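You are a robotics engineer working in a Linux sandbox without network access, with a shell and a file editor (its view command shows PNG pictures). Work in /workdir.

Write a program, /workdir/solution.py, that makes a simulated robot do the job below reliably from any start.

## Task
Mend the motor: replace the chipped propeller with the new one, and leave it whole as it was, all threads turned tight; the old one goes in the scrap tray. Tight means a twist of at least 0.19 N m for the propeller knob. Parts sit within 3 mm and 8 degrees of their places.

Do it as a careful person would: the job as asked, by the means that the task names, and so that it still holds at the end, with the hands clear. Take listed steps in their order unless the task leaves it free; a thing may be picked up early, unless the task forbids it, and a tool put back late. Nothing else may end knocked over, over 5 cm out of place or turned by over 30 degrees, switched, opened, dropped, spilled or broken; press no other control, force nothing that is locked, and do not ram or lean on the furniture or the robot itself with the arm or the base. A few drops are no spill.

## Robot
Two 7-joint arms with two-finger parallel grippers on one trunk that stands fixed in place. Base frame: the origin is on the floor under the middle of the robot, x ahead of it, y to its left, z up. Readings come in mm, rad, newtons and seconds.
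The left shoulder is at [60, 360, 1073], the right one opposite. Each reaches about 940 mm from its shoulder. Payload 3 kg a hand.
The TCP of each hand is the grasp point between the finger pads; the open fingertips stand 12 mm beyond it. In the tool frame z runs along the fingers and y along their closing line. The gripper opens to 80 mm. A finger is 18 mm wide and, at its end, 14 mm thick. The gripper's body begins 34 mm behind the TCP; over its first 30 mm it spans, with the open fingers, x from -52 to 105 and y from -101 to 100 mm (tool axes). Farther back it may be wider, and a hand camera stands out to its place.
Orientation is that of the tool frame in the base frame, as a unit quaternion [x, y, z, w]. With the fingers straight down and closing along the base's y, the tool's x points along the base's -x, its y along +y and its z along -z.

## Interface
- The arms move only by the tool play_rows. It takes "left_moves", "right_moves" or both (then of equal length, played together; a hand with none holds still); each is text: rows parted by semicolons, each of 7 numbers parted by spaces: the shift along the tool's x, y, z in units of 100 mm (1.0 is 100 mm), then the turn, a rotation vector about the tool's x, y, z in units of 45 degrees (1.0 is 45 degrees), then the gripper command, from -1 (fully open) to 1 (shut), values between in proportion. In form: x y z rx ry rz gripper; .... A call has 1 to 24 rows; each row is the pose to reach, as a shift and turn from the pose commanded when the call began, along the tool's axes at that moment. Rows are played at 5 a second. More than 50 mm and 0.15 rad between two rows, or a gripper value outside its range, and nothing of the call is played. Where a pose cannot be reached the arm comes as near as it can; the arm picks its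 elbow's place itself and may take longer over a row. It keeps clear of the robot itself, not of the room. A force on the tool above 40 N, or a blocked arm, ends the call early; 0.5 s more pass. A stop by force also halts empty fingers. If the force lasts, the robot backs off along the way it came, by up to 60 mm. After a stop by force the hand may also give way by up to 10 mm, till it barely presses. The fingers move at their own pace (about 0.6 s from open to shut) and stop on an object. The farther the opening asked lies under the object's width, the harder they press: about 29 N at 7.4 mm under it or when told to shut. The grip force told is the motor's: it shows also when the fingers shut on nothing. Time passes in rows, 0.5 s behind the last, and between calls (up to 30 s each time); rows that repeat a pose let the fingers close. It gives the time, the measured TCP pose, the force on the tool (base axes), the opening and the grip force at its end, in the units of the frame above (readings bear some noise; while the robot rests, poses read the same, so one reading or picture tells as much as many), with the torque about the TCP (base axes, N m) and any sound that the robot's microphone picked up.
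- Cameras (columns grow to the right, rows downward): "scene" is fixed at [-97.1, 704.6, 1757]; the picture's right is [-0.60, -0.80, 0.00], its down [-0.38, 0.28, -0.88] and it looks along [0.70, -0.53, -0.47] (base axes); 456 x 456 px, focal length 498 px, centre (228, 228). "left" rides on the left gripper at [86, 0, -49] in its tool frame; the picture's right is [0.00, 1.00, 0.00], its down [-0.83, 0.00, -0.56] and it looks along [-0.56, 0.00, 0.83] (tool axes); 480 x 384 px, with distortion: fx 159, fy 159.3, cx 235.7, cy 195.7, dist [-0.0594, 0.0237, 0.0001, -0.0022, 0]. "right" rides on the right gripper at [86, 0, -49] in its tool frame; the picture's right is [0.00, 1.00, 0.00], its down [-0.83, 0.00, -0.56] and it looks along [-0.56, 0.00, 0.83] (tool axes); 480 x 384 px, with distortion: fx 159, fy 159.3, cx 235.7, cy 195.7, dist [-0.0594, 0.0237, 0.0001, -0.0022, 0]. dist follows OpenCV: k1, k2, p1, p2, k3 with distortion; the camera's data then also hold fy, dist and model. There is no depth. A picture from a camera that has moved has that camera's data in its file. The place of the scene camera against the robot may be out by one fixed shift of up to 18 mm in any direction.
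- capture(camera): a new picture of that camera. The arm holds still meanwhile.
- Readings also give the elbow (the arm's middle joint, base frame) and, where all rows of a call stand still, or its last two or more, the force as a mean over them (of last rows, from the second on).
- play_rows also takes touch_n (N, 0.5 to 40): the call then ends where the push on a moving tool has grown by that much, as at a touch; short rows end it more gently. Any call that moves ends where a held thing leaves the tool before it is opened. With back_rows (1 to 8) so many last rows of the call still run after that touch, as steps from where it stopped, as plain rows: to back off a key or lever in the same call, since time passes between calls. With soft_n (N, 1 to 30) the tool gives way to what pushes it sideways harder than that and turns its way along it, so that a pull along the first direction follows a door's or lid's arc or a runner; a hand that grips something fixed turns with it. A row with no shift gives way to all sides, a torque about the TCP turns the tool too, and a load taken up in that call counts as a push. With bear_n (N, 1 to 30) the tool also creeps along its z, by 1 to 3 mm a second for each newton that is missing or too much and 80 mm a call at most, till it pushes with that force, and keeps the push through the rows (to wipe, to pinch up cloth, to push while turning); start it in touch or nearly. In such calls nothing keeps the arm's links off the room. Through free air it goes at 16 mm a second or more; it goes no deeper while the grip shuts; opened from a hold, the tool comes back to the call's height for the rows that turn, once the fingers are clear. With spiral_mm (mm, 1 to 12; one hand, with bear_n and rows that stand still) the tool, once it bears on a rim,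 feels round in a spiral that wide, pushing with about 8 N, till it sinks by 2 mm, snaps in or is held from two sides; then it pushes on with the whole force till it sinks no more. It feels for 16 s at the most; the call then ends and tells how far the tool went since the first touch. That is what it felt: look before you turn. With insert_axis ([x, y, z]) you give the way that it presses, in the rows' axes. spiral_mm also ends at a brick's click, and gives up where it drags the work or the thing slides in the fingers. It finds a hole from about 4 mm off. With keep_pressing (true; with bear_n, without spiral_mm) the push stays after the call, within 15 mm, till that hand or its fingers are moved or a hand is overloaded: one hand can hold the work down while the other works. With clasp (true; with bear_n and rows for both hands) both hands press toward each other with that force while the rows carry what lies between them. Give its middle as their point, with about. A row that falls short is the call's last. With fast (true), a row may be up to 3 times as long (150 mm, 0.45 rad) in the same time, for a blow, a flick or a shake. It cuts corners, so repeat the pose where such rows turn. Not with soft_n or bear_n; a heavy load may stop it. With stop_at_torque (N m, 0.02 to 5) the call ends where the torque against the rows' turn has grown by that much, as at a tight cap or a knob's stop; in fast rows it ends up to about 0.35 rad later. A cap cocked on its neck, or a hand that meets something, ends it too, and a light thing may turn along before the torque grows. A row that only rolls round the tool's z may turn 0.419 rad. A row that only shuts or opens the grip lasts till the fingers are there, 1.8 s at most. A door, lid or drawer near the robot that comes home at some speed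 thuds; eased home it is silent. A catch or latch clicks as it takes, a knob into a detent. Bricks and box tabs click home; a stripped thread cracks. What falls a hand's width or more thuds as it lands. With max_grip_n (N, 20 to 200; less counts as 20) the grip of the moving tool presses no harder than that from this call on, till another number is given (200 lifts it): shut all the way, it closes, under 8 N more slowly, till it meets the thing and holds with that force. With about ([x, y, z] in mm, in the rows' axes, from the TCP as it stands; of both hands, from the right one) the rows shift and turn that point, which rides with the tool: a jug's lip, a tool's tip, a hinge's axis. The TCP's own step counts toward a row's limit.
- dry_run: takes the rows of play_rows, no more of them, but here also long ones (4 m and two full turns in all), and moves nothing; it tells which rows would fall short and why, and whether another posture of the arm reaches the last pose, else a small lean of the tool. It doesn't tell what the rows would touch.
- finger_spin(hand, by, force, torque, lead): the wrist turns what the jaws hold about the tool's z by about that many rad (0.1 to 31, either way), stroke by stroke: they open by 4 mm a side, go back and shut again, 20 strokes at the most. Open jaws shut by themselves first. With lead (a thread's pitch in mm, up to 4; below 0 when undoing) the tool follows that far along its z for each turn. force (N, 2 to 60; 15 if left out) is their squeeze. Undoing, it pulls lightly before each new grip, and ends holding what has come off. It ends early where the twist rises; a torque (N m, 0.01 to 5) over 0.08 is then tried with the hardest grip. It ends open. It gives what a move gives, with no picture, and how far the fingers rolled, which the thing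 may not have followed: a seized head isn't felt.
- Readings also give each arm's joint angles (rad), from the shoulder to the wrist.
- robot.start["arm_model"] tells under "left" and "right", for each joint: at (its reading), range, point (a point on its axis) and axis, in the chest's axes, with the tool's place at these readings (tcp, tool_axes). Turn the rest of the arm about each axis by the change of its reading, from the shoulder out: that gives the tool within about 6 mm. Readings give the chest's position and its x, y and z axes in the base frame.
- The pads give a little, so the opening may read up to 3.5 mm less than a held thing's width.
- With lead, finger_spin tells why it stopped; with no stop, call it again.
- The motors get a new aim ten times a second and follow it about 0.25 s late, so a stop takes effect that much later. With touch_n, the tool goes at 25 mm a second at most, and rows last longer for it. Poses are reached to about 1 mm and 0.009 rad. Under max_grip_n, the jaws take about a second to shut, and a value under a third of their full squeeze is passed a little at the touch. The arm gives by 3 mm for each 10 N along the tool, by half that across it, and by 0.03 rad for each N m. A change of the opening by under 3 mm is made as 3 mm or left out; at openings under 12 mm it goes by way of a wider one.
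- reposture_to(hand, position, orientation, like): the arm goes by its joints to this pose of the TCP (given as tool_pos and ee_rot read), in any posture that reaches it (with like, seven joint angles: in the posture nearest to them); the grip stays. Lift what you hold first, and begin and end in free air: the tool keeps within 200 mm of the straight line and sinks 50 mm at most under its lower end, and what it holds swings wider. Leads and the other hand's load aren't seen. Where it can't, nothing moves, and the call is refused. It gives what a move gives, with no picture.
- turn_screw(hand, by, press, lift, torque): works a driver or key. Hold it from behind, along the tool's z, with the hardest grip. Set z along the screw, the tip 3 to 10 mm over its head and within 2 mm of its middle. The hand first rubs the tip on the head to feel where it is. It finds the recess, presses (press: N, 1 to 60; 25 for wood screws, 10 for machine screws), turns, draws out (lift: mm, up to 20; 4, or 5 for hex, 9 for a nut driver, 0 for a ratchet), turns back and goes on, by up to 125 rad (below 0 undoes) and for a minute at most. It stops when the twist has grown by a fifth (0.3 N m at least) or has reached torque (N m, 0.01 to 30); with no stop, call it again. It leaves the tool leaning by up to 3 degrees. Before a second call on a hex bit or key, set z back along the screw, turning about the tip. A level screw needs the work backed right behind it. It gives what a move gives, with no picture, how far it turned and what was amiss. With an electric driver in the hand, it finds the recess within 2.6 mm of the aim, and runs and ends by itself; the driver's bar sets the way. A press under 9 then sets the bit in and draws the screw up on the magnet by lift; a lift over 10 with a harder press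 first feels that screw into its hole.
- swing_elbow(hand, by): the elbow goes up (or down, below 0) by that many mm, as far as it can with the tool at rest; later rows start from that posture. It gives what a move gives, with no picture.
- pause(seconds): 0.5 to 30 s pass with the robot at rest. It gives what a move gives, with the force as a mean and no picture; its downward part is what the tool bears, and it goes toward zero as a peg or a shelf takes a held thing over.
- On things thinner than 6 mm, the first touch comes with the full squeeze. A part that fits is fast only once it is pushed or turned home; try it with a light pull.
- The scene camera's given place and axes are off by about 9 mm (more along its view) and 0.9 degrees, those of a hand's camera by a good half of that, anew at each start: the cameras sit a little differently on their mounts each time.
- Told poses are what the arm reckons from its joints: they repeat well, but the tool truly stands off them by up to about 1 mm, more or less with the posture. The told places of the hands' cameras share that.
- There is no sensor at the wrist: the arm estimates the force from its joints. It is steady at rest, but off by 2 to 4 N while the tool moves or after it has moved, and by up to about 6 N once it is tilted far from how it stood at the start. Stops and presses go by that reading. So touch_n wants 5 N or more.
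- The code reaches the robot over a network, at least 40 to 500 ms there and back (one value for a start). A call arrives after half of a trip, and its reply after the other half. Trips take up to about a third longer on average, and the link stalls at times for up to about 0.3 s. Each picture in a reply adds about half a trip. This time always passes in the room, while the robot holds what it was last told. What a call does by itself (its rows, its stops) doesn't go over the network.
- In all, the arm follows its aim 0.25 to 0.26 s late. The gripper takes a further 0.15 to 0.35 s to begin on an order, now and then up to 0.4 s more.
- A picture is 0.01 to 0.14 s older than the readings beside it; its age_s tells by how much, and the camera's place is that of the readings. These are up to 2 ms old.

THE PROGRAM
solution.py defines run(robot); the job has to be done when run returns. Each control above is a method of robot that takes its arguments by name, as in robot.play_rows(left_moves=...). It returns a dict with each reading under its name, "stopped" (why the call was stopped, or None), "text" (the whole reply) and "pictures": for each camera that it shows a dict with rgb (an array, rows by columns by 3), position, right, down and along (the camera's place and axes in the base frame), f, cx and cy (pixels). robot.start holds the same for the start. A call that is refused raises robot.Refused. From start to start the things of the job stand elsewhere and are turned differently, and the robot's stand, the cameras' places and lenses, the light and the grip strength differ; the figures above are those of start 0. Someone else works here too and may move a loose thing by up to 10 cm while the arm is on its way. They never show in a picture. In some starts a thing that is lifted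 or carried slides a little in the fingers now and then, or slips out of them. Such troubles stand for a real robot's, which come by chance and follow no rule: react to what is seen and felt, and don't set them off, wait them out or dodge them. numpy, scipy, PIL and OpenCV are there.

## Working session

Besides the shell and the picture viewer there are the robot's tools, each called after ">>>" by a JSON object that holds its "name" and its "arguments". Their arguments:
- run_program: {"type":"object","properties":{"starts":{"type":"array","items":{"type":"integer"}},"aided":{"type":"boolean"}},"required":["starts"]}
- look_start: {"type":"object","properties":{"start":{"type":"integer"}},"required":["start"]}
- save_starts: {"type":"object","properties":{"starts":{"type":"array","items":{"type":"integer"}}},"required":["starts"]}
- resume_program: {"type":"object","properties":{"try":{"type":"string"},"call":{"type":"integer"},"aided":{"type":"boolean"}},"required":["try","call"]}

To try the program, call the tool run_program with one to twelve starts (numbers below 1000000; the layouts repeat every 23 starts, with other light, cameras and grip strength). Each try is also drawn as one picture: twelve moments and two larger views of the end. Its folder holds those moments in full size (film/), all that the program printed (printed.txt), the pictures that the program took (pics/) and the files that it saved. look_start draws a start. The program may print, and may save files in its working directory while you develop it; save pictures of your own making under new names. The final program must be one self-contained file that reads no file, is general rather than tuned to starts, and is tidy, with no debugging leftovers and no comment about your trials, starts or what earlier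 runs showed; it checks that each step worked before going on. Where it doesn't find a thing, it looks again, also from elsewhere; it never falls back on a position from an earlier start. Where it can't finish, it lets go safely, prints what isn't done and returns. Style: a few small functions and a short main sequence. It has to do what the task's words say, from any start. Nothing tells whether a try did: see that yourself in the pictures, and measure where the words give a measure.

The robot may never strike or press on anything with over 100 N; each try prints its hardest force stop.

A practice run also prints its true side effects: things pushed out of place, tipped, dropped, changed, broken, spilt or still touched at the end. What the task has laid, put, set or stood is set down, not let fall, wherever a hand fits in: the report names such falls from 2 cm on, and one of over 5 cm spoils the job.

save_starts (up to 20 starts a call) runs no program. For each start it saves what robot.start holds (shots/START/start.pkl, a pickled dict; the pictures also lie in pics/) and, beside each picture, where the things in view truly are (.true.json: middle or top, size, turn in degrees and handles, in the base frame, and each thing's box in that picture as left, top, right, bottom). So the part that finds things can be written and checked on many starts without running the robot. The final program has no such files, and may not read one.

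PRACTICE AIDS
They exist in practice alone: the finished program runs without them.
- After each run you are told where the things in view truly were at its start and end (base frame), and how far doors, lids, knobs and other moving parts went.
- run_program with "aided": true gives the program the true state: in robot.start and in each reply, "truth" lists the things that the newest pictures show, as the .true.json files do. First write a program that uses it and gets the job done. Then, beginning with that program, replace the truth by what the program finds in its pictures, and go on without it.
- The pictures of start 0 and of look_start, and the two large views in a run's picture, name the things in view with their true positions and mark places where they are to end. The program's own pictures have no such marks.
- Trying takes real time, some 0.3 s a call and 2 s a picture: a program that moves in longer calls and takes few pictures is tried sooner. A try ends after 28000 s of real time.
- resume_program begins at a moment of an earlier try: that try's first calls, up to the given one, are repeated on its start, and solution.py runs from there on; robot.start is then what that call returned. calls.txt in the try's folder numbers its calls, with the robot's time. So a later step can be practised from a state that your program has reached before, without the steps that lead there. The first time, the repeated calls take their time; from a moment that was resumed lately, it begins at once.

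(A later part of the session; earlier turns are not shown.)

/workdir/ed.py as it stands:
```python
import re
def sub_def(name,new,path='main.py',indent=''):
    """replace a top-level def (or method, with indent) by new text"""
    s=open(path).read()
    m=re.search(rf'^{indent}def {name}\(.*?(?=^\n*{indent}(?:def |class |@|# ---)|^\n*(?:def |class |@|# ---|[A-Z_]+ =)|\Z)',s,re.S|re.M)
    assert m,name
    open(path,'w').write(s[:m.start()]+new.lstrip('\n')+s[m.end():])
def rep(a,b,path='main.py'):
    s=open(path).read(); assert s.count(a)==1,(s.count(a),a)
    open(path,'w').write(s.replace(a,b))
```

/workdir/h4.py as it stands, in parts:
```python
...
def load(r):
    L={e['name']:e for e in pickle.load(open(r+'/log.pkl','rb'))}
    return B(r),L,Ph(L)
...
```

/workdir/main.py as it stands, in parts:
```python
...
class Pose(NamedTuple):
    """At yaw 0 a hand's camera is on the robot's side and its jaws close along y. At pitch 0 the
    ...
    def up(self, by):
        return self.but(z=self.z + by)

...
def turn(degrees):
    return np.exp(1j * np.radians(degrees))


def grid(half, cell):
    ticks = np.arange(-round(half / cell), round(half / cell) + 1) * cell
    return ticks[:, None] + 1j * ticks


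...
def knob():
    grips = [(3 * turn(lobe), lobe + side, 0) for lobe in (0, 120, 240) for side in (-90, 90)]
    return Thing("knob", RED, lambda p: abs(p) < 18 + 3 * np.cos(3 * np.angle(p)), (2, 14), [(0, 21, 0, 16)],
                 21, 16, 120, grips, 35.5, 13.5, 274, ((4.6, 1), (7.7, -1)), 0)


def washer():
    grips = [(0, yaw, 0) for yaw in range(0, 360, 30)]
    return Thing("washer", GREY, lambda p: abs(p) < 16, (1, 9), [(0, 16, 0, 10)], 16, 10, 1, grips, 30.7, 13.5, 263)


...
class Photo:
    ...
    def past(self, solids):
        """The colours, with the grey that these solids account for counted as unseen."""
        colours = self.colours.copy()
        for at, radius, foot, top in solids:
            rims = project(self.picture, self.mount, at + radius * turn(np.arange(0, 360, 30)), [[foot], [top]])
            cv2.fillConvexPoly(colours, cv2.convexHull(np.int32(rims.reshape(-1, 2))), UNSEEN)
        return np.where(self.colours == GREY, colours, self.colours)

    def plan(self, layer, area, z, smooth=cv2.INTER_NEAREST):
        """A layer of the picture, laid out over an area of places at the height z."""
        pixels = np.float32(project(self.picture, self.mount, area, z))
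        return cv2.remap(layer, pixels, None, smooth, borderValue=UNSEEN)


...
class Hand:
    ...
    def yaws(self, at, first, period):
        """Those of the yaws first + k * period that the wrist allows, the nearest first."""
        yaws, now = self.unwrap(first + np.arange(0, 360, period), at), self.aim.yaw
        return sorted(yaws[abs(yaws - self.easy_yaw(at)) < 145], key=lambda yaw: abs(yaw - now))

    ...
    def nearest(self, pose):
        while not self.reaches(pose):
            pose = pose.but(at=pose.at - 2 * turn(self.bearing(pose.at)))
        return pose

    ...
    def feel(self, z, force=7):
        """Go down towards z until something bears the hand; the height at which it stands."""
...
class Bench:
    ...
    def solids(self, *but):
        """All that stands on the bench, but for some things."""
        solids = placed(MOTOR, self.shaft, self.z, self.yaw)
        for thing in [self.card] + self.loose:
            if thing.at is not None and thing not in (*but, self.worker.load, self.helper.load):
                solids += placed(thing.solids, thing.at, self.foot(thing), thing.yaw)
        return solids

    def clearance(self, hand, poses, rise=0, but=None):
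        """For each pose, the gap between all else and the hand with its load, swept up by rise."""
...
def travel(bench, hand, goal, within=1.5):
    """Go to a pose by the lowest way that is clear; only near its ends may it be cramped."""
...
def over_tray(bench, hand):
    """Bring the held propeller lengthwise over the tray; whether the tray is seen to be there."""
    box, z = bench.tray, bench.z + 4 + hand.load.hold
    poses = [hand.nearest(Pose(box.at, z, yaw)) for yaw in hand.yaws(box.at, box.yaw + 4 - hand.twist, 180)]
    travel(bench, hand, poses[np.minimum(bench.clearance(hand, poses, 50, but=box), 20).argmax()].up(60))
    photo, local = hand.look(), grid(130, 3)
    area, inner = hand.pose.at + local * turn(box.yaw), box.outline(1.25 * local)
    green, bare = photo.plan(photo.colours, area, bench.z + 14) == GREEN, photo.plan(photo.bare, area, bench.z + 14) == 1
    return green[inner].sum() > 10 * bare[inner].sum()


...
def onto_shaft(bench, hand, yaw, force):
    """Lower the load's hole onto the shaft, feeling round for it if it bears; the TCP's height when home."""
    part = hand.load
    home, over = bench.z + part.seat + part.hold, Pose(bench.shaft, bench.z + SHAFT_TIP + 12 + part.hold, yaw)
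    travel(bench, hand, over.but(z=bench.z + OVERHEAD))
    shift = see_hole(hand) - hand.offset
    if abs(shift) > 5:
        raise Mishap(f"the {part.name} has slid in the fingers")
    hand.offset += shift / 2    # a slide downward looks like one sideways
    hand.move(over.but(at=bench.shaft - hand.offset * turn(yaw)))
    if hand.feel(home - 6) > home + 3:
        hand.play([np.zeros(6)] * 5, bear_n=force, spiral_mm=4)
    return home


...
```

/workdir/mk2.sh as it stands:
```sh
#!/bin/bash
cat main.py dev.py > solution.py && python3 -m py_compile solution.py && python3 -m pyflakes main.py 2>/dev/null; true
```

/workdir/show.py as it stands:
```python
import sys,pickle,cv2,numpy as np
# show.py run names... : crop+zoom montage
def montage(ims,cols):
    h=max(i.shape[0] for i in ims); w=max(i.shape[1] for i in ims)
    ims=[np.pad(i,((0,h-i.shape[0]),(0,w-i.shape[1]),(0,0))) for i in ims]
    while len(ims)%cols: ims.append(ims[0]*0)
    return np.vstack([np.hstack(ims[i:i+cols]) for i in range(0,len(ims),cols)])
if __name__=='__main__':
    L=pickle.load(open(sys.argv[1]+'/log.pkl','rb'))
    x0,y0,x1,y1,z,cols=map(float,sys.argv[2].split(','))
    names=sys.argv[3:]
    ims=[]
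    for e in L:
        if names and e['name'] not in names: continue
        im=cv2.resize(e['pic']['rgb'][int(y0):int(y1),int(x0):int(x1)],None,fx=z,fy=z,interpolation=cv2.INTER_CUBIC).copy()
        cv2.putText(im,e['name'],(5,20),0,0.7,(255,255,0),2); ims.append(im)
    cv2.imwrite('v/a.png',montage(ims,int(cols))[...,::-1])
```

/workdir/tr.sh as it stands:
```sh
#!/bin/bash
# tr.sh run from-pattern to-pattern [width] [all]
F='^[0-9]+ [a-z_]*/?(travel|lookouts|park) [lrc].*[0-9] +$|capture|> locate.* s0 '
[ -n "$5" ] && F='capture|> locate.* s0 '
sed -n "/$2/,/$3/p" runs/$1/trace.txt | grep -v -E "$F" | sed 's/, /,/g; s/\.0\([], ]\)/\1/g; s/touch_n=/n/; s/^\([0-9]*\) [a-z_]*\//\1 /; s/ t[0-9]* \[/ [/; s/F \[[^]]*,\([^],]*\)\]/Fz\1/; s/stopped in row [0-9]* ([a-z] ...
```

```bash
cd /workdir && cat > e1.py <<'EOF'
from ed import *
rep("""    poses = [hand.nearest(Pose(box.at, z, yaw)) for yaw in hand.yaws(box.at, box.yaw + 4 - hand.twist, 180)]
    travel(bench, hand, poses[np.minimum(bench.clearance(hand, poses, 50, but=box), 20).argmax()].up(60))
""","""    drawbacks, poses = zip(*[(abs(shift) / 3 + abs(skew) / 3, hand.nearest(Pose(box.at + shift * turn(box.yaw), z, yaw)))
                             for shift in grid(14, 7).flat for skew in (-10, 0, 10)
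                             for yaw in hand.yaws(box.at, box.yaw + 4 + skew - hand.twist, 180)])
    travel(bench, hand, poses[np.argmax(bench.clearance(hand, poses, 50, but=box).clip(max=15) - drawbacks)].up(60))
""")
rep("    if hand.feel(home - 6) > home + 3:\n","    if hand.feel(home - 6) > home + 8:\n")
EOF
python3 e1.py && ./mk2.sh; for s in 0 8 11 12 13 16 17 19 20 21 22; do grep -E "spiral" runs/016_start$s/trace.txt | sed 's/, /,/g' | awk '{printf "%s %s %s | ",$2,$5,$NF=="" ? "" : ""}' | sed 's/\/onto_shaft//g'; grep -E "spiral" runs/016_start$s/trace.txt | grep -o "touch: \[[^]]*\]" | tr '\n' ' '; echo; done; ./tr.sh 016_start8 'Done: scrap' 'Done: screw' 140 | grep -v "travel\|hover\|locate"
```

```text
slide_on [763.2,124.0,998.1]  | start_knob [761.2,124.8,1033.3]  | touch: [-0.5, 0.1, -48.8] touch: [0.0, 0.0, 0.0] 
slide_on [677.0,90.8,998.5]  | start_knob [674.0,91.1,1033.9]  | touch: [0.3, 0.2, -45.9] touch: [0.0, 0.2, -0.3] 
slide_on [715.7,7.5,998.2]  | start_knob [715.9,4.3,1033.6]  | touch: [-0.1, -0.7, -35.3] touch: [0.0, 0.0, 0.0] 
slide_on [708.7,100.0,998.1]  | start_knob [706.7,101.2,1032.3]  | touch: [-0.6, 0.1, -45.2] touch: [0.0, 0.1, -0.3] 
slide_on [699.1,128.0,998.4]  | start_knob [699.9,124.7,1033.6]  | touch: [-0.2, -0.2, -37.1] touch: [0.0, 0.0, -0.3] 
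slide_on [682.1,-57.2,999.0]  | start_knob [685.0,-57.0,1036.7]  | touch: [2.4, 4.2, -62.5] touch: [0.0, 0.1, 0.0] 
slide_on [700.4,113.8,999.0]  | start_knob [699.4,110.7,1033.0]  | touch: [-0.3, -0.5, -36.3] touch: [0.4, 0.6, -4.7] 
slide_on [749.6,-174.1,999.7]  | start_knob [749.5,-177.2,1034.4]  | touch: [-0.8, 0.8, -54.0] touch: [0.0, 0.0, -0.1] 
slide_on [750.8,-51.8,998.7]  | start_knob [751.1,-55.3,1033.3]  | touch: [0.2, 0.7, -48.4] touch: [-0.2, 0.1, -1.1] 
slide_on [713.0,-51.2,999.2]  | start_knob [713.0,-53.8,1034.2]  | touch: [-0.1, 0.7, -48.1] touch: [0.0, 0.0, -0.1] 
slide_on [785.8,152.1,1036.4]  | start_knob [787.8,148.4,1034.7]  | touch: [-1.0, 0.1, -1.3] touch: [-1.5, -0.2, -5.2] 
## Done: scrap the chipped propeller.
126 inspect l [533.4,385.4,814.4] y-48.9 Fz-0.9 w 80.1 0.1 
 > inspect new propeller True bore [0.77] (535.9,385.1) y-45.8 T[536,385,760] y134 t0
130 grip_part l [536.1,385.3,815.5] y-45.8 Fz-1.8 w 71 0.1 
131 grip_part l [535.7,385.1,775.4] y-45.8 Fz-0.2 w 71 0.1 n7 
132 grip_part l [535.5,385.1,775.3] y-45.8 Fz-0.3 w 54.1 33.8 
 > see_hole bore 0.77 offset (0.1,0.1) T[536,385,760] y134 t0
134 take l [535.2,384.9,815.1] y-45.8 Fz-6 w 54.1 33.9 T[536,384,800] y134 t0
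 > see_hole bore 0.76 offset (0.6,-0.5) T[675,90,1065] y95 t0
139 onto_shaft l [675.7,90.8,1074.5] y-85.1 Fz-1 w 54.1 34.2 T[676,90,1059] y95 t0
140 onto_shaft l [677.2,90.6,1045.8] y-85.1 Fz-3.5 w 54.1 33.9 n7 ['touch'] T[677,90,1031] y95 t0
141 onto_shaft l [676.7,90.5,1044.5] y-85.1 Fz-4.6 w 54.1 34 n7 ['touch'] T[676,90,1029] y95 t0
142 onto_shaft l [676.7,90.5,1044.5] y-85.1 Fz-0.5 w 54.1 33.9 n7 ['touch'] T[676,90,1029] y95 t0
143 onto_shaft l [677,90.8,998.5] y-85.1 Fz1.4 w 54.1 33.8 bear_n=28 spiral_mm=4 ['went: [0.3,0.2,-45.9]',': it sank and bears again,or is h
144 slide_on l [677,90.8,998.5] y-85.1 Fz0.2 w 69.9 0 
145 slide_on l [677,90.7,1038.6] y-85.1 Fz-2.9 w 69.9 0 
146 probe l [677.1,90.7,1038.5] y-85.1 Fz-2.8 w 69.9 0.1 
147 probe l [677.6,89.9,1038.6] y-85.1 Fz-3 w 16.9 0 
148 probe l [677.3,90.1,1015.6] y-85.1 Fz0.1 w 16.9 0 n32 ['touch'] 
149 probe l [678.9,89.9,1015.7] y-85.1 Fz1.6 w 16.9 0.2 n32 ['touch'] 
150 probe l [678.8,90,1056.3] y-85.1 Fz-3.3 w 16.9 0 
 > probe new propeller proud 0.8
## Done: fit the new propeller.
155 inspect l [499.2,209.7,793.7] y-114.9 Fz-1.7 w 80.1 0.1 
 > inspect washer True bore [0.74] (499.4,210.8) y4.3 T[500,211,745] y-79 t0
158 grip_part l [499.2,210.7,793.8] y-115.4 Fz-2.8 w 48.1 0.1 
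159 grip_part l [499.5,211.1,753.9] y-115.4 Fz-1.3 w 48.1 0.1 n7 
160 grip_part l [499.3,211.2,753.9] y-115.4 Fz-1.2 w 30.7 34.1 
 > see_hole bore 0.66 offset (-0.4,0.3) T[499,211,745] y-79 t0
162 take l [499.1,210.7,794.7] y-115.4 Fz-4.2 w 30.7 34.1 T[499,210,786] y-79 t0
 > see_hole bore 0.61 offset (-0.7,0.1) T[675,91,1072] y-79 t0
166 onto_shaft l [675.7,89.6,1053.5] y-115.4 Fz-1.1 w 30.7 34.2 T[675,89,1045] y-79 t0
167 onto_shaft l [676.7,90,1017.2] y-115.4 Fz-0.4 w 30.7 34.1 n7 ['touch'] T[676,90,1008] y-80 t0
168 onto_shaft l [676.8,90,1017.2] y-115.4 Fz-1.1 w 30.7 33.7 n7 ['touch'] T[676,90,1008] y-80 t0
169 slide_on l [676.8,90,1017.2] y-115.4 Fz-0.9 w 46.5 0 
170 slide_on l [675.9,89.7,1057.8] y-115.4 Fz-2.4 w 46.5 0.1 
171 probe l [676,89.7,1057.5] y-115.4 Fz-2.5 w 46.5 0.1 
172 probe l [676,89.7,1057.5] y-115.4 Fz-2.5 w 16.6 0.1 
173 probe l [676,90.1,1025.9] y-115.4 Fz-1.3 w 16.6 0.1 n12 ['touch'] 
174 probe l [676.2,90,1025.9] y-115.4 Fz-1.9 w 16.6 0.1 n12 ['touch'] 
175 probe l [676,90.3,1057] y-115.4 Fz-5.3 w 16.6 0.2 
 > probe washer proud 1.0
## Done: put the washer back.
180 inspect l [540.8,256.2,793.6] y-99.4 Fz-1.6 w 79.6 0.1 
 > inspect knob True bore [0.71,0.56] (537.7,259.2) y-132.6 T[540,258,748] y-13 t0
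183 grip_part l [541.3,258.2,793.6] y-102.5 Fz-2.2 w 52.5 0 
184 grip_part l [541.2,258.9,753.9] y-102.5 Fz0.9 w 52.5 0 n7 
185 grip_part l [541.2,259,754.1] y-102.5 Fz0.9 w 35.4 34.1 
 > see_hole bore 0.73 offset (0.2,-2.8) T[541,258,748] y-13 t0
187 take l [540.5,258.9,794.4] y-102.5 Fz-2.3 w 35.4 34.3 T[540,258,788] y-13 t0
 > see_hole bore 0.76 offset (-0.3,-2.8) T[677,90,1074] y157 t1
192 onto_shaft l [675,91.6,1053] y66.9 Fz-0.1 w 35.4 33.5 T[675,91,1047] y157 t1
193 onto_shaft l [674.5,91.2,1038] y66.9 Fz0.2 w 35.4 34.2 n7 ['touch'] T[674,91,1032] y157 t1
194 onto_shaft l [674,91,1034.3] y67.2 Fz-0.5 w 35.4 34.2 n7 ['touch'] T[674,91,1028] y157 t0
195 onto_shaft l [674,91,1034.3] y67.2 Fz-0.1 w 35.4 34 n7 ['touch'] T[674,91,1028] y157 t0
196 onto_shaft l [674,91.1,1033.9] y64.7 Fz-0.1 w 35.4 33.8 bear_n=8 spiral_mm=4 ['went: [0,0.2,-0.3]',': it sank and bears again,or is held
197 start_knob l [677.3,87.5,1033.2] y-175 Fz4.2 w 35.4 33.7 bear_n=6 T[677,87,1027] y-85 t0
198 start_knob l [677.3,87.6,1033.3] y-175 Fz-16.8 w 35.4 33.7 T[677,87,1027] y-85 t0
199 start_knob l [677.3,87.6,1033.3] y-175 Fz-1.5 w 35.4 33.4 T[677,87,1027] y-85 t0
200 start_knob l [677.2,87.5,1032] y-175.3 Fz-2.3 w 51.2 0 
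201 start_knob l [676.8,86.9,1072.4] y-175.3 Fz-4.6 w 51.2 0.1 
202 probe l [676.4,89.7,1071.5] y-175.3 Fz-3.2 w 51.2 0.1 
203 probe l [676.3,89.8,1074.2] y-174.7 Fz-3.1 w 51.2 0 
204 probe l [676.3,89.8,1074] y-174.8 Fz-3.2 w 17.4 0 
205 probe l [676.4,90.4,1047.6] y-174.8 Fz0.2 w 17.4 0.2 n7 ['touch'] 
206 probe l [676.4,90.4,1047.6] y-174.8 Fz-0.4 w 17.4 0.1 n7 ['touch'] 
207 probe l [676.5,89.8,1078.1] y-174.8 Fz-3.9 w 17.4 0.1 
 > probe knob proud 5.7
208 fit_knob l [676.6,89.9,1077.8] y-174.8 Fz-1.8 w 79.8 0.1 
211 grip_part l [677.2,87.4,1073.4] y-173.8 Fz-0.5 w 52.8 0 
212 grip_part l [677.2,87.2,1033.4] y-173.8 Fz-0.6 w 52.8 0.1 n7 
213 grip_part l [677,87.7,1033.4] y-173.8 Fz-0.4 w 35.4 34.4 
214 fit_knob l [678.5,92.1,1030.2] y125.3 Fz-1 w 53.8 0.1 torque=0.35 ['fingers rolled: 16.755','strokes: 6'] T[679,92,1025] y40 t0
215 fit_knob l [675,88.6,1027.8] y134.8 Fz-1.2 w 54.9 0 torque=0.35 ['fingers rolled: 15.533','strokes: 6'] T[674,88,1022] y-131 t0
216 fit_knob l [676.1,92.2,1027.5] y-127.5 Fz-2.3 w 55.1 0.1 torque=0.35 ['fingers rolled: 1.117','strokes: 3','stopped: the twist at the wr
217 fit_knob l [676,92.5,1060.2] y-127.5 Fz-2.7 w 55.1 0 
218 probe l [676.3,90,1059.9] y-127.5 Fz-2.8 w 55.1 0 
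219 probe l [676.3,90.1,1059.9] y-127.5 Fz-2.7 w 16.9 0 
220 probe l [676.5,90,1042.2] y-127.5 Fz-0.9 w 16.9 0.4 n7 ['touch'] 
221 probe l [676.3,89.9,1042.3] y-127.5 Fz-1.2 w 16.9 0.1 n7 ['touch'] 
222 probe l [676.7,90,1072.1] y-127.5 Fz-5 w 16.9 0 
 > probe knob proud 0.4
223 fit_knob l [676.8,90,1072] y-127.5 Fz-4.9 w 79.8 0.1 
226 grip_part l [674.4,91.5,1067.8] y-114 Fz-2.9 w 52.8 0.1 
227 grip_part l [673.9,92,1027.9] y-114 Fz-2.2 w 52.8 0.2 n7 
228 grip_part l [674.3,91.6,1027.9] y-114.1 Fz-2.4 w 35.4 33.5 
229 fit_knob l [674.3,91.6,1027.9] y-115.1 Fz-2.3 w 35.4 33.9 stop_at_torque=0.35 [': the torque grew by the amount asked'] T[674,91,1022] y
230 fit_knob l [674.3,91.6,1027.9] y-115.1 Fz-2.3 w 51.2 0.1 
231 fit_knob l [673.9,91.9,1067.9] y-115.1 Fz-4.4 w 51.2 0.1 
## Done: screw the knob on tight.
```

>>> {"name": "run_program", "arguments": {"starts": [24,25,26,27,28,29,30,32,33,37,38,39], "aided": true}}

```text
start 24: the program ran to its end; ended at 845 s after 246 calls; force stops 0; side effects: none; picture: runs/017_start24/film.png
truly, at the start (base frame, mm): new propeller middle [659.0, 391.0, 760.0], turned -100.0 degrees; anode washer middle [728.0, 70.0, 1008.0], turned -83.0 degrees; propeller knob middle [729.0, 67.0, 1022.0], turned -83.0 degrees; chipped propeller middle [728.0, 70.0, 983.0], turned -83.0 degrees; scrap tray top [709.0, -187.0, 744.0], turned -80.0 degrees
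truly, at the end (base frame, mm): new propeller middle [728.0, 69.0, 983.0], turned 95.0 degrees; anode washer middle [728.0, 70.0, 1008.0], turned -108.0 degrees; propeller knob middle [726.0, 71.0, 1022.0], turned 155.0 degrees; chipped propeller middle [712.0, -187.0, 764.0], turned -75.0 degrees; scrap tray top [709.0, -187.0, 744.0], turned -80.0 degrees
Done: find the things.
Done: take the knob off.
Done: take the washer off.
Done: scrap the chipped propeller.
Done: fit the new propeller.
Done: put the washer back.
Done: screw the knob on tight.

start 25: the program ran to its end; ended at 828 s after 232 calls; force stops 0; side effects: none; picture: runs/017_start25/film.png
truly, at the start (base frame, mm): new propeller middle [621.0, 119.0, 760.0], turned 169.0 degrees; anode washer middle [714.0, -58.0, 1008.0], turned -88.0 degrees; propeller knob middle [714.0, -61.0, 1022.0], turned -88.0 degrees; chipped propeller middle [714.0, -58.0, 983.0], turned -88.0 degrees; scrap tray top [711.0, -328.0, 744.0], turned -68.0 degrees
truly, at the end (base frame, mm): new propeller middle [714.0, -57.0, 983.0], turned -89.0 degrees; anode washer middle [714.0, -57.0, 1008.0], turned -149.0 degrees; propeller knob middle [716.0, -56.0, 1022.0], turned 40.0 degrees; chipped propeller middle [699.0, -336.0, 764.0], turned 116.0 degrees; scrap tray top [711.0, -328.0, 744.0], turned -68.0 degrees
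Done: find the things.
Done: take the knob off.
Done: take the washer off.
Done: scrap the chipped propeller.
Done: fit the new propeller.
Done: put the washer back.
Done: screw the knob on tight.

start 26: the program ran to its end; ended at 752 s after 207 calls; force stops 0; side effects: none; picture: runs/017_start26/film.png
truly, at the start (base frame, mm): new propeller middle [592.0, 180.0, 760.0], turned 110.0 degrees; anode washer middle [679.0, -63.0, 1008.0], turned -97.0 degrees; propeller knob middle [679.0, -66.0, 1022.0], turned -97.0 degrees; chipped propeller middle [679.0, -63.0, 983.0], turned -97.0 degrees; scrap tray top [623.0, -357.0, 744.0], turned -113.0 degrees
truly, at the end (base frame, mm): new propeller middle [679.0, -63.0, 983.0], turned 82.0 degrees; anode washer middle [679.0, -63.0, 1008.0], turned -101.0 degrees; propeller knob middle [677.0, -61.0, 1022.0], turned 143.0 degrees; chipped propeller middle [625.0, -366.0, 764.0], turned -109.0 degrees; scrap tray top [623.0, -357.0, 744.0], turned -113.0 degrees
Done: find the things.
Done: take the knob off.
Done: take the washer off.
Done: scrap the chipped propeller.
Done: fit the new propeller.
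Done: put the washer back.
Done: screw the knob on tight.

start 27: the program ran to its end; ended at 722 s after 200 calls; force stops 0; side effects: none; picture: runs/017_start27/film.png
truly, at the start (base frame, mm): new propeller middle [690.0, 300.0, 760.0], turned -157.0 degrees; anode washer middle [720.0, 86.0, 1008.0], turned -87.0 degrees; propeller knob middle [720.0, 83.0, 1022.0], turned -87.0 degrees; chipped propeller middle [720.0, 86.0, 983.0], turned -87.0 degrees; scrap tray top [622.0, -166.0, 744.0], turned -80.0 degrees
truly, at the end (base frame, mm): new propeller middle [720.0, 85.0, 983.0], turned 92.0 degrees; anode washer middle [720.0, 86.0, 1008.0], turned -57.0 degrees; propeller knob middle [722.0, 87.0, 1022.0], turned 32.0 degrees; chipped propeller middle [623.0, -166.0, 764.0], turned -75.0 degrees; scrap tray top [622.0, -166.0, 744.0], turned -80.0 degrees
Done: find the things.
Done: take the knob off.
Done: take the washer off.
Done: scrap the chipped propeller.
Done: fit the new propeller.
Done: put the washer back.
Done: screw the knob on tight.

start 28: the program ran to its end; ended at 878 s after 250 calls; force stops 0; side effects: none; picture: runs/017_start28/film.png
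truly, at the start (base frame, mm): new propeller middle [742.0, 87.0, 760.0], turned 58.0 degrees; anode washer middle [693.0, -112.0, 1008.0], turned -91.0 degrees; propeller knob middle [693.0, -115.0, 1022.0], turned -91.0 degrees; chipped propeller middle [693.0, -112.0, 983.0], turned -91.0 degrees; scrap tray top [657.0, -434.0, 744.0], turned -107.0 degrees
truly, at the end (base frame, mm): new propeller middle [693.0, -112.0, 983.0], turned -91.0 degrees; anode washer middle [693.0, -112.0, 1008.0], turned -91.0 degrees; propeller knob middle [696.0, -110.0, 1022.0], turned 29.0 degrees; chipped propeller middle [660.0, -436.0, 764.0], turned -103.0 degrees; scrap tray top [657.0, -434.0, 744.0], turned -107.0 degrees
Done: find the things.
Done: take the knob off.
Done: take the washer off.
Done: scrap the chipped propeller.
Trying again: the new propeller has slid in the fingers.
Done: fit the new propeller.
Done: put the washer back.
Done: screw the knob on tight.

start 29: the program ran to its end; ended at 759 s after 208 calls; force stops 0; side effects: none; picture: runs/017_start29/film.png
truly, at the start (base frame, mm): new propeller middle [607.0, 139.0, 760.0], turned 175.0 degrees; anode washer middle [693.0, -18.0, 1008.0], turned -87.0 degrees; propeller knob middle [693.0, -21.0, 1022.0], turned -87.0 degrees; chipped propeller middle [693.0, -18.0, 983.0], turned -87.0 degrees; scrap tray top [642.0, -247.0, 744.0], turned -94.0 degrees
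truly, at the end (base frame, mm): new propeller middle [693.0, -18.0, 983.0], turned -87.0 degrees; anode washer middle [693.0, -17.0, 1008.0], turned -56.0 degrees; propeller knob middle [695.0, -16.0, 1022.0], turned 31.0 degrees; chipped propeller middle [642.0, -247.0, 764.0], turned -91.0 degrees; scrap tray top [642.0, -247.0, 744.0], turned -94.0 degrees
Done: find the things.
Done: take the knob off.
Done: take the washer off.
Done: scrap the chipped propeller.
Done: fit the new propeller.
Done: put the washer back.
Done: screw the knob on tight.

start 30: the program ran to its end; ended at 811 s after 231 calls; force stops 0; side effects: none; picture: runs/017_start30/film.png
truly, at the start (base frame, mm): new propeller middle [666.0, 226.0, 760.0], turned 11.0 degrees; anode washer middle [733.0, 50.0, 1008.0], turned -91.0 degrees; propeller knob middle [733.0, 47.0, 1022.0], turned -91.0 degrees; chipped propeller middle [733.0, 50.0, 983.0], turned -91.0 degrees; scrap tray top [671.0, -254.0, 744.0], turned -118.0 degrees
truly, at the end (base frame, mm): new propeller middle [733.0, 49.0, 983.0], turned 89.0 degrees; anode washer middle [733.0, 50.0, 1008.0], turned -92.0 degrees; propeller knob middle [733.0, 47.0, 1022.0], turned -91.0 degrees; chipped propeller middle [671.0, -256.0, 764.0], turned -114.0 degrees; scrap tray top [671.0, -254.0, 744.0], turned -118.0 degrees
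Done: find the things.
Done: take the knob off.
Done: take the washer off.
Done: scrap the chipped propeller.
Done: fit the new propeller.
Done: put the washer back.
Done: screw the knob on tight.

start 32: the program ran to its end; ended at 503 s after 130 calls; force stops 0; side effects: prop old on the floor; prop anode on the floor; prop knob on the floor; prop old was dropped, not set down; picture: runs/017_start32/film.png
truly, at the start (base frame, mm): new propeller middle [636.0, 269.0, 760.0], turned -6.0 degrees; anode washer middle [690.0, 90.0, 1008.0], turned -83.0 degrees; propeller knob middle [690.0, 87.0, 1022.0], turned -83.0 degrees; chipped propeller middle [690.0, 90.0, 983.0], turned -83.0 degrees; scrap tray top [696.0, -148.0, 744.0], turned -96.0 degrees
truly, at the end (base frame, mm): new propeller middle [636.0, 269.0, 760.0], turned -6.0 degrees; anode washer middle [400.0, 272.0, 5.0], turned -83.0 degrees; propeller knob middle [317.0, 319.0, 18.0], turned 145.0 degrees; chipped propeller middle [434.0, 61.0, 20.0], turned -117.0 degrees; scrap tray top [696.0, -148.0, 744.0], turned -96.0 degrees
Done: find the things.
Done: take the knob off.
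Trying again: the washer slipped out of the fingers.
Done: take the washer off.
Stopped: the chipped propeller is not to be found. Not done: scrap the chipped propeller, fit the new propeller, put the washer back, screw the knob on tight.

start 33: the program ran to its end; ended at 56 s after 33 calls; force stops 0; side effects: none; picture: runs/017_start33/film.png
truly, at the start (base frame, mm): new propeller middle [775.0, 189.0, 760.0], turned 106.0 degrees; anode washer middle [738.0, -29.0, 1008.0], turned -88.0 degrees; propeller knob middle [739.0, -32.0, 1022.0], turned -88.0 degrees; chipped propeller middle [738.0, -29.0, 983.0], turned -88.0 degrees; scrap tray top [666.0, -279.0, 744.0], turned -113.0 degrees
truly, at the end (base frame, mm): new propeller middle [775.0, 189.0, 760.0], turned 106.0 degrees; anode washer middle [738.0, -29.0, 1008.0], turned -88.0 degrees; propeller knob middle [739.0, -32.0, 1022.0], turned -88.0 degrees; chipped propeller middle [738.0, -29.0, 983.0], turned -88.0 degrees; scrap tray top [666.0, -279.0, 744.0], turned -113.0 degrees
Stopped: the knob isn't felt where it was seen. Not done: find the things, take the knob off, take the washer off, scrap the chipped propeller, fit the new propeller, put the washer back, screw the knob on tight.

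start 37: the program ran to its end; ended at 727 s after 212 calls; force stops 0; side effects: none; picture: runs/017_start37/film.png
truly, at the start (base frame, mm): new propeller middle [598.0, 13.0, 760.0], turned 86.0 degrees; anode washer middle [732.0, -83.0, 1008.0], turned -93.0 degrees; propeller knob middle [732.0, -86.0, 1022.0], turned -93.0 degrees; chipped propeller middle [732.0, -83.0, 983.0], turned -93.0 degrees; scrap tray top [637.0, -355.0, 744.0], turned -100.0 degrees
truly, at the end (base frame, mm): new propeller middle [733.0, -83.0, 983.0], turned 85.0 degrees; anode washer middle [733.0, -83.0, 1008.0], turned -155.0 degrees; propeller knob middle [735.0, -82.0, 1022.0], turned 11.0 degrees; chipped propeller middle [638.0, -358.0, 764.0], turned -95.0 degrees; scrap tray top [637.0, -355.0, 744.0], turned -100.0 degrees
Done: find the things.
Done: take the knob off.
Done: take the washer off.
Done: scrap the chipped propeller.
Done: fit the new propeller.
Done: put the washer back.
Done: screw the knob on tight.

start 38: the program ran to its end; ended at 814 s after 230 calls; force stops 0; side effects: none; picture: runs/017_start38/film.png
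truly, at the start (base frame, mm): new propeller middle [712.0, 445.0, 760.0], turned 73.0 degrees; anode washer middle [781.0, 153.0, 1008.0], turned -85.0 degrees; propeller knob middle [782.0, 150.0, 1022.0], turned -85.0 degrees; chipped propeller middle [781.0, 153.0, 983.0], turned -85.0 degrees; scrap tray top [761.0, -142.0, 744.0], turned -56.0 degrees
truly, at the end (base frame, mm): new propeller middle [781.0, 153.0, 983.0], turned -86.0 degrees; anode washer middle [781.0, 154.0, 1008.0], turned -138.0 degrees; propeller knob middle [779.0, 155.0, 1022.0], turned 154.0 degrees; chipped propeller middle [764.0, -140.0, 764.0], turned -53.0 degrees; scrap tray top [761.0, -142.0, 744.0], turned -56.0 degrees
Done: find the things.
Done: take the knob off.
Done: take the washer off.
Done: scrap the chipped propeller.
Done: fit the new propeller.
Done: put the washer back.
Done: screw the knob on tight.

start 39: the program ran to its end; ended at 491 s after 149 calls; force stops 0; side effects: none; picture: runs/017_start39/film.png
truly, at the start (base frame, mm): new propeller middle [626.0, 174.0, 760.0], turned -171.0 degrees; anode washer middle [682.0, -58.0, 1008.0], turned -85.0 degrees; propeller knob middle [683.0, -61.0, 1022.0], turned -85.0 degrees; chipped propeller middle [682.0, -58.0, 983.0], turned -85.0 degrees; scrap tray top [699.0, -302.0, 744.0], turned -116.0 degrees
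truly, at the end (base frame, mm): new propeller middle [673.0, 69.0, 760.0], turned -142.0 degrees; anode washer middle [548.0, -265.0, 745.0], turned -111.0 degrees; propeller knob middle [558.0, -204.0, 748.0], turned -96.0 degrees; chipped propeller middle [684.0, -309.0, 764.0], turned -112.0 degrees
Done: find the things.
Done: take the knob off.
Done: take the washer off.
Done: scrap the chipped propeller.
Trying again: the new propeller slipped out of the fingers.
Trying again: the new propeller slipped out of the fingers.
Stopped: the new propeller is not to be found. Not done: fit the new propeller, put the washer back, screw the knob on tight.
```

```bash
cd /workdir; ./tr.sh 017_start32 'Done: find' 'Stopped' 130 | grep -E "set_down|##|locate" | head -30; ./tr.sh 017_start33 '^1 ' 'Stopped' 220 | grep -E ">|measure"; python3 - <<'EOF'
from h4 import *
from show import montage
b,L,P=load('runs/017_start32')
ks=[k for k,e in L.items() if 'lookouts' in e['who']][:2]
ims=[]
for k in ks:
    p=P[k]; ims+= [p.picture['rgb'], np.uint8(p.picture['rgb']*0.5+p.bare[...,None]*np.array([0,120,0]))]
cv2.imwrite('v/a.png',montage(ims,2)[...,::-1])
EOF
```

```text
## Done: find the things.
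67 set_down l [404.3,226.3,745.6] y78.7 Fz0.2 w 35.3 29.7 n7 T[404,227,741] y-10 t1
68 set_down l [401.6,226.9,745.9] y78.6 Fz1.1 w 50.5 0 ['heard: thud,thud'] 
69 set_down l [403.6,226.5,785.2] y78.7 Fz-1.8 w 51.5 0.1 
## Done: take the knob off.
## Trying again: the washer slipped out of the fingers.
92 set_down l [400.3,270.4,744.4] y65.6 Fz0.5 w 30.4 29.7 n7 T[401,271,736] y-83 t0
93 set_down l [399.8,270.6,744.4] y65.6 Fz0.5 w 46.5 0 ['heard: thud,thud'] 
94 set_down l [400.1,270.9,783.7] y65.6 Fz-0.4 w 46.5 0.1 
## Done: take the washer off.
106 set_down l [421.1,61.9,766.7] y-84.4 Fz-2.4 w 53.8 28.8 n7 T[421,62,740] y-84 t0
107 set_down l [421,61.8,766.8] y-84.4 Fz-0.6 w 69.6 0.1 ['heard: thud,thud'] 
108 set_down l [420.4,62.2,806] y-84.4 Fz-1.1 w 69.6 0.2 
 > locate chipped propeller False n1 s130 [0.26] (421.4,62.2) y-84.2 T[434,61,20] y-117 t0
 > locate knob False n2 s130 [0.18] (401.5,226.6) y-84 T[317,319,18] y145 t90
 > locate washer False n2 s130 [0.25] (401,270.7) y5.5 T[400,272,5] y-83 t0
 > locate chipped propeller False n2 s600 [0.34] (421.4,62.2) y-84.2 T[434,61,20] y-117 t0
 > locate chipped propeller False n3 s600 [0.43] (421.4,62.2) y-84.2 T[434,61,20] y-117 t0
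 > locate chipped propeller False n4 s600 [0.43] (421.4,62.2) y-84.2 T[434,61,20] y-117 t0
 > locate chipped propeller False n5 s600 [0.43] (421.4,62.2) y-84.2 T[434,61,20] y-117 t0
 > locate chipped propeller False n6 s600 [0.43] (421.4,62.2) y-84.2 T[434,61,20] y-117 t0
 > locate chipped propeller False n7 s600 [0.42] (421.4,62.2) y-84.2 T[434,61,20] y-117 t0
## Stopped: the chipped propeller is not to be found. Not done: scrap the chipped propeller,fit the new propeller,put the washer b
 > spot_motor (742,-24.0) 748 right T[738,-29,983] y-88 t0
 > sight_knob left n=5 (737.6,-29.3) 735.1 mount [-0.1 -3.2 -2. ] [0.39 0.2 0.02] res [0.42,0.19,0.36,0.18,0.07]
 > sight_knob right n=4 (738.3,-28.7) 753.4 mount [1.2 2.7 2.1] [-0.39 0.11 -0.07] res [0.39,0.31,0.68,0.24]
27 measure_shaft r [738.5,-28,1112.3] y116.1 Fz0.8 w 7.4 0.1 
28 measure_shaft r [738,-28.6,1075.4] y116.1 Fz0.4 w 7.4 0 
29 measure_shaft r [737.9,-28.5,1042.1] y116.1 Fz5.6 w 7.8 0.1 n7 
30 measure_shaft r [738,-28.5,1042.1] y116.1 Fz1.4 w 7.4 0 
```

View /workdir/v/a.png

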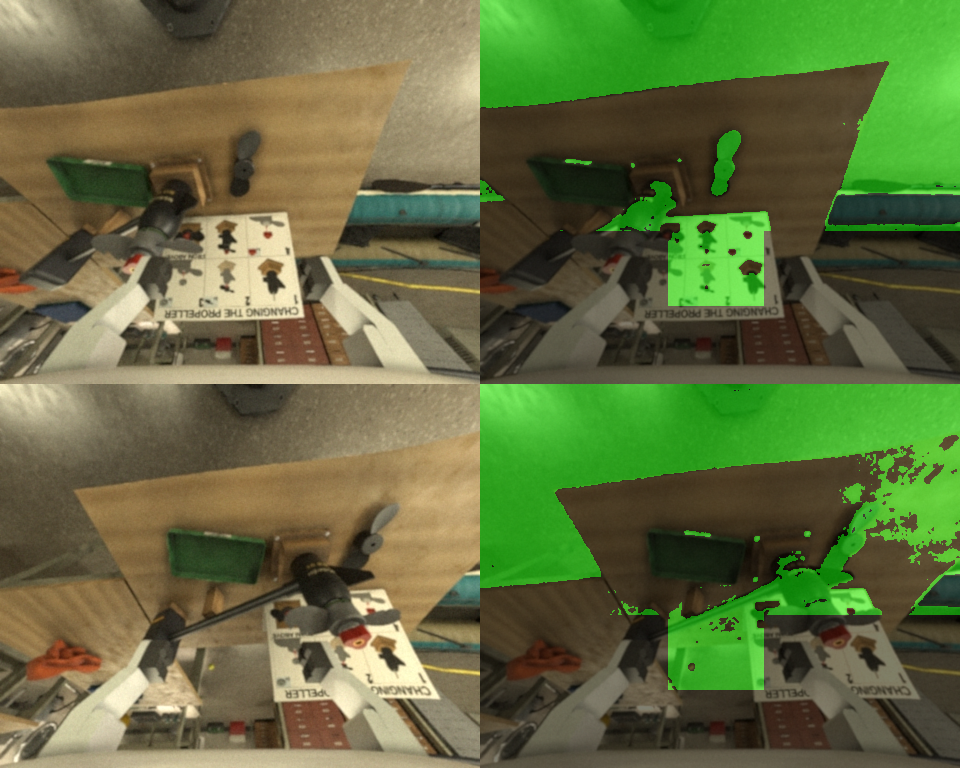

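```bash
cd /workdir && ./tr.sh 017_start39 'Done: scrap' 'Stopped' 130 all | grep -v "lookouts\|park\|grip_part\|knob\|washer\|scrap tray" | grep -E "T\[|##|heard" | tail -24; python3 - <<'EOF'
from h4 import *
from show import montage
b,L,P=load('runs/017_start39')
ks=[k for k,e in L.items() if 'lookouts' in e['who']][-7:]
ims=[];PAL=np.uint8([[200,160,90],[128,128,128],[0,160,0],[255,0,0],[0,0,0]])
b.old.on_shaft=b.knob.on_shaft=b.washer.on_shaft=False; b.old.at=b.knob.at=b.washer.at=None
A=(673+69j+grid(160,1.25))[::-1,::-1]
for k in ks[:5]: ims.append(P[k].plan(P[k].picture['rgb'],A,762,cv2.INTER_LINEAR))
for k in ks[:5]: ims.append(PAL[P[k].plan(P[k].past(b.solids()),A,762)])
cv2.imwrite('v/a.png',montage(ims,5)[...,::-1])
EOF
```

```text
## Done: scrap the chipped propeller.
 > inspect new propeller True bore [0.7] (626.1,173.8) y9.2 T[626,174,760] y-171 t0
 > see_hole bore 0.65 offset (1.8,-0.3) T[626,174,760] y-171 t0
108 take r [625.9,173.5,813] y9.3 Fz-3.5 w 54 28.3 T[626,174,799] y-171 t0
109 travel r [617.4,166.1,1078.7] y9.4 Fz-4.1 w 54 28.6 T[617,166,1064] y-171 t0
110 travel r [661,94.8,1079.8] y36.6 Fz-0.9 w 0 19.5 ['heard: thud',': the held thing left the tool'] T[673,67,760] y-138 t0
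## Trying again: the new propeller slipped out of the fingers.
 > locate new propeller True n2 s600 [0.65] (676.2,70.0) y42.2 T[673,67,760] y-138 t0
 > inspect new propeller True bore [0.45] (672.4,67.2) y43.8 T[673,67,760] y-138 t0
129 take l [676.2,70.1,817.3] y44.1 p45 Fz1 w 43.1 0.1 [': the held thing left the tool'] T[673,69,760] y-142 t0
## Trying again: the new propeller slipped out of the fingers.
 > locate chipped propeller False n2 s130 [-0.49] (683.2,-310.9) y-110.1 T[684,-309,764] y-112 t0
 > locate new propeller False n2 s600 [0.18] (672.4,67.2) y43.8 T[673,69,760] y-142 t0
 > locate new propeller False n3 s600 [0.18] (672.4,67.2) y43.8 T[673,69,760] y-142 t0
 > locate new propeller False n4 s600 [0.18] (672.4,67.2) y43.8 T[673,69,760] y-142 t0
 > locate new propeller False n5 s600 [0.18] (672.4,67.2) y43.8 T[673,69,760] y-142 t0
 > locate new propeller False n6 s600 [0.18] (672.4,67.2) y43.8 T[673,69,760] y-142 t0
 > locate new propeller False n7 s600 [0.17] (672.4,67.2) y43.8 T[673,69,760] y-142 t0
```

View /workdir/v/a.png

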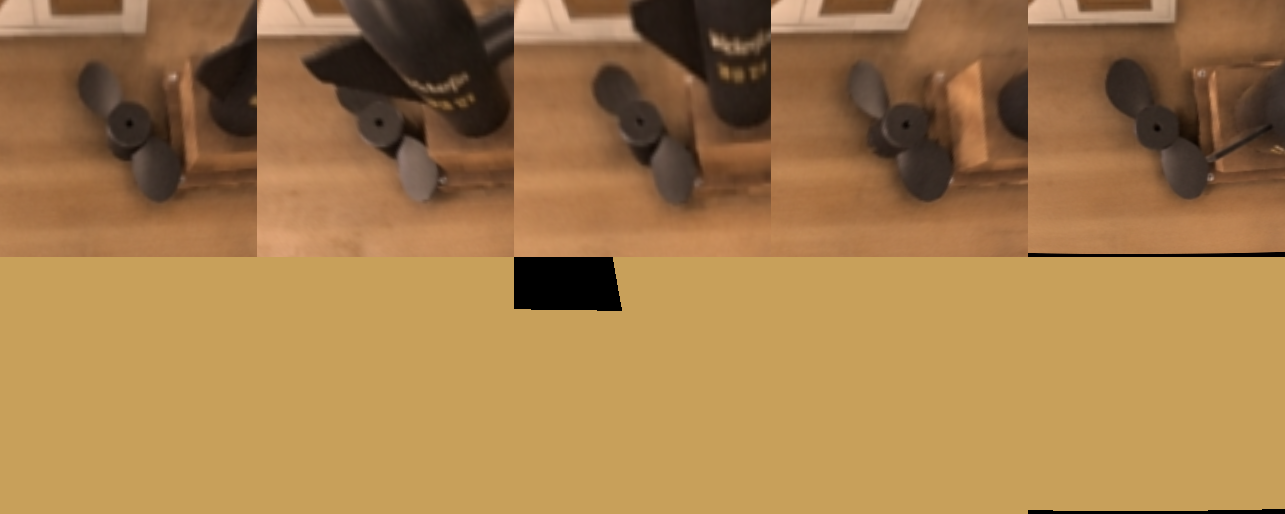

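>>> {"name": "save_starts", "arguments": {"starts": [900,901,902,903,904,905,906,907,908,909,910,911,912,913,914,915,916,917,918,919]}}

```text
shots/900: start.pkl, pics/000_scene.true.json, pics/000_right.true.json, pics/000_left.true.json
shots/901: start.pkl, pics/000_scene.true.json, pics/000_right.true.json, pics/000_left.true.json
shots/902: start.pkl, pics/000_scene.true.json, pics/000_right.true.json, pics/000_left.true.json
shots/903: start.pkl, pics/000_scene.true.json, pics/000_right.true.json, pics/000_left.true.json
shots/904: start.pkl, pics/000_scene.true.json, pics/000_right.true.json, pics/000_left.true.json
shots/905: start.pkl, pics/000_scene.true.json, pics/000_right.true.json, pics/000_left.true.json
shots/906: start.pkl, pics/000_scene.true.json, pics/000_right.true.json, pics/000_left.true.json
shots/907: start.pkl, pics/000_scene.true.json, pics/000_right.true.json, pics/000_left.true.json
shots/908: start.pkl, pics/000_scene.true.json, pics/000_right.true.json, pics/000_left.true.json
shots/909: start.pkl, pics/000_scene.true.json, pics/000_right.true.json, pics/000_left.true.json
shots/910: start.pkl, pics/000_scene.true.json, pics/000_right.true.json, pics/000_left.true.json
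shots/911: start.pkl, pics/000_scene.true.json, pics/000_right.true.json, pics/000_left.true.json
shots/912: start.pkl, pics/000_scene.true.json, pics/000_right.true.json, pics/000_left.true.json
shots/913: start.pkl, pics/000_scene.true.json, pics/000_right.true.json, pics/000_left.true.json
shots/914: start.pkl, pics/000_scene.true.json, pics/000_right.true.json, pics/000_left.true.json
shots/915: start.pkl, pics/000_scene.true.json, pics/000_right.true.json, pics/000_left.true.json
shots/916: start.pkl, pics/000_scene.true.json, pics/000_right.true.json, pics/000_left.true.json
shots/917: start.pkl, pics/000_scene.true.json, pics/000_right.true.json, pics/000_left.true.json
shots/918: start.pkl, pics/000_scene.true.json, pics/000_right.true.json, pics/000_left.true.json
shots/919: start.pkl, pics/000_scene.true.json, pics/000_right.true.json, pics/000_left.true.json
```

>>> {"name": "save_starts", "arguments": {"starts": [920,921,922,923,924,925,926,927,928,929,930,931,932,933,934,935,936,937,938,939]}}

```text
shots/920: start.pkl, pics/000_scene.true.json, pics/000_right.true.json, pics/000_left.true.json
shots/921: start.pkl, pics/000_scene.true.json, pics/000_right.true.json, pics/000_left.true.json
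shots/922: start.pkl, pics/000_scene.true.json, pics/000_right.true.json, pics/000_left.true.json
shots/923: start.pkl, pics/000_scene.true.json, pics/000_right.true.json, pics/000_left.true.json
shots/924: start.pkl, pics/000_scene.true.json, pics/000_right.true.json, pics/000_left.true.json
shots/925: start.pkl, pics/000_scene.true.json, pics/000_right.true.json, pics/000_left.true.json
shots/926: start.pkl, pics/000_scene.true.json, pics/000_right.true.json, pics/000_left.true.json
shots/927: start.pkl, pics/000_scene.true.json, pics/000_right.true.json, pics/000_left.true.json
shots/928: start.pkl, pics/000_scene.true.json, pics/000_right.true.json, pics/000_left.true.json
shots/929: start.pkl, pics/000_scene.true.json, pics/000_right.true.json, pics/000_left.true.json
shots/930: start.pkl, pics/000_scene.true.json, pics/000_right.true.json, pics/000_left.true.json
shots/931: start.pkl, pics/000_scene.true.json, pics/000_right.true.json, pics/000_left.true.json
shots/932: start.pkl, pics/000_scene.true.json, pics/000_right.true.json, pics/000_left.true.json
shots/933: start.pkl, pics/000_scene.true.json, pics/000_right.true.json, pics/000_left.true.json
shots/934: start.pkl, pics/000_scene.true.json, pics/000_right.true.json, pics/000_left.true.json
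shots/935: start.pkl, pics/000_scene.true.json, pics/000_right.true.json, pics/000_left.true.json
shots/936: start.pkl, pics/000_scene.true.json, pics/000_right.true.json, pics/000_left.true.json
shots/937: start.pkl, pics/000_scene.true.json, pics/000_right.true.json, pics/000_left.true.json
shots/938: start.pkl, pics/000_scene.true.json, pics/000_right.true.json, pics/000_left.true.json
shots/939: start.pkl, pics/000_scene.true.json, pics/000_right.true.json, pics/000_left.true.json
```

>>> {"name": "save_starts", "arguments": {"starts": [940,941,942,943,944,945,946,947,948,949,950,951,952,953,954,955,956,957,32,39]}}

```text
shots/940: start.pkl, pics/000_scene.true.json, pics/000_right.true.json, pics/000_left.true.json
shots/941: start.pkl, pics/000_scene.true.json, pics/000_right.true.json, pics/000_left.true.json
shots/942: start.pkl, pics/000_scene.true.json, pics/000_right.true.json, pics/000_left.true.json
shots/943: start.pkl, pics/000_scene.true.json, pics/000_right.true.json, pics/000_left.true.json
shots/944: start.pkl, pics/000_scene.true.json, pics/000_right.true.json, pics/000_left.true.json
shots/945: start.pkl, pics/000_scene.true.json, pics/000_right.true.json, pics/000_left.true.json
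shots/946: start.pkl, pics/000_scene.true.json, pics/000_right.true.json, pics/000_left.true.json
shots/947: start.pkl, pics/000_scene.true.json, pics/000_right.true.json, pics/000_left.true.json
shots/948: start.pkl, pics/000_scene.true.json, pics/000_right.true.json, pics/000_left.true.json
shots/949: start.pkl, pics/000_scene.true.json, pics/000_right.true.json, pics/000_left.true.json
shots/950: start.pkl, pics/000_scene.true.json, pics/000_right.true.json, pics/000_left.true.json
shots/951: start.pkl, pics/000_scene.true.json, pics/000_right.true.json, pics/000_left.true.json
shots/952: start.pkl, pics/000_scene.true.json, pics/000_right.true.json, pics/000_left.true.json
shots/953: start.pkl, pics/000_scene.true.json, pics/000_right.true.json, pics/000_left.true.json
shots/954: start.pkl, pics/000_scene.true.json, pics/000_right.true.json, pics/000_left.true.json
shots/955: start.pkl, pics/000_scene.true.json, pics/000_right.true.json, pics/000_left.true.json
shots/956: start.pkl, pics/000_scene.true.json, pics/000_right.true.json, pics/000_left.true.json
shots/957: start.pkl, pics/000_scene.true.json, pics/000_right.true.json, pics/000_left.true.json
shots/32: start.pkl, pics/000_scene.true.json, pics/000_right.true.json, pics/000_left.true.json
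shots/39: start.pkl, pics/000_scene.true.json, pics/000_right.true.json, pics/000_left.true.json
```

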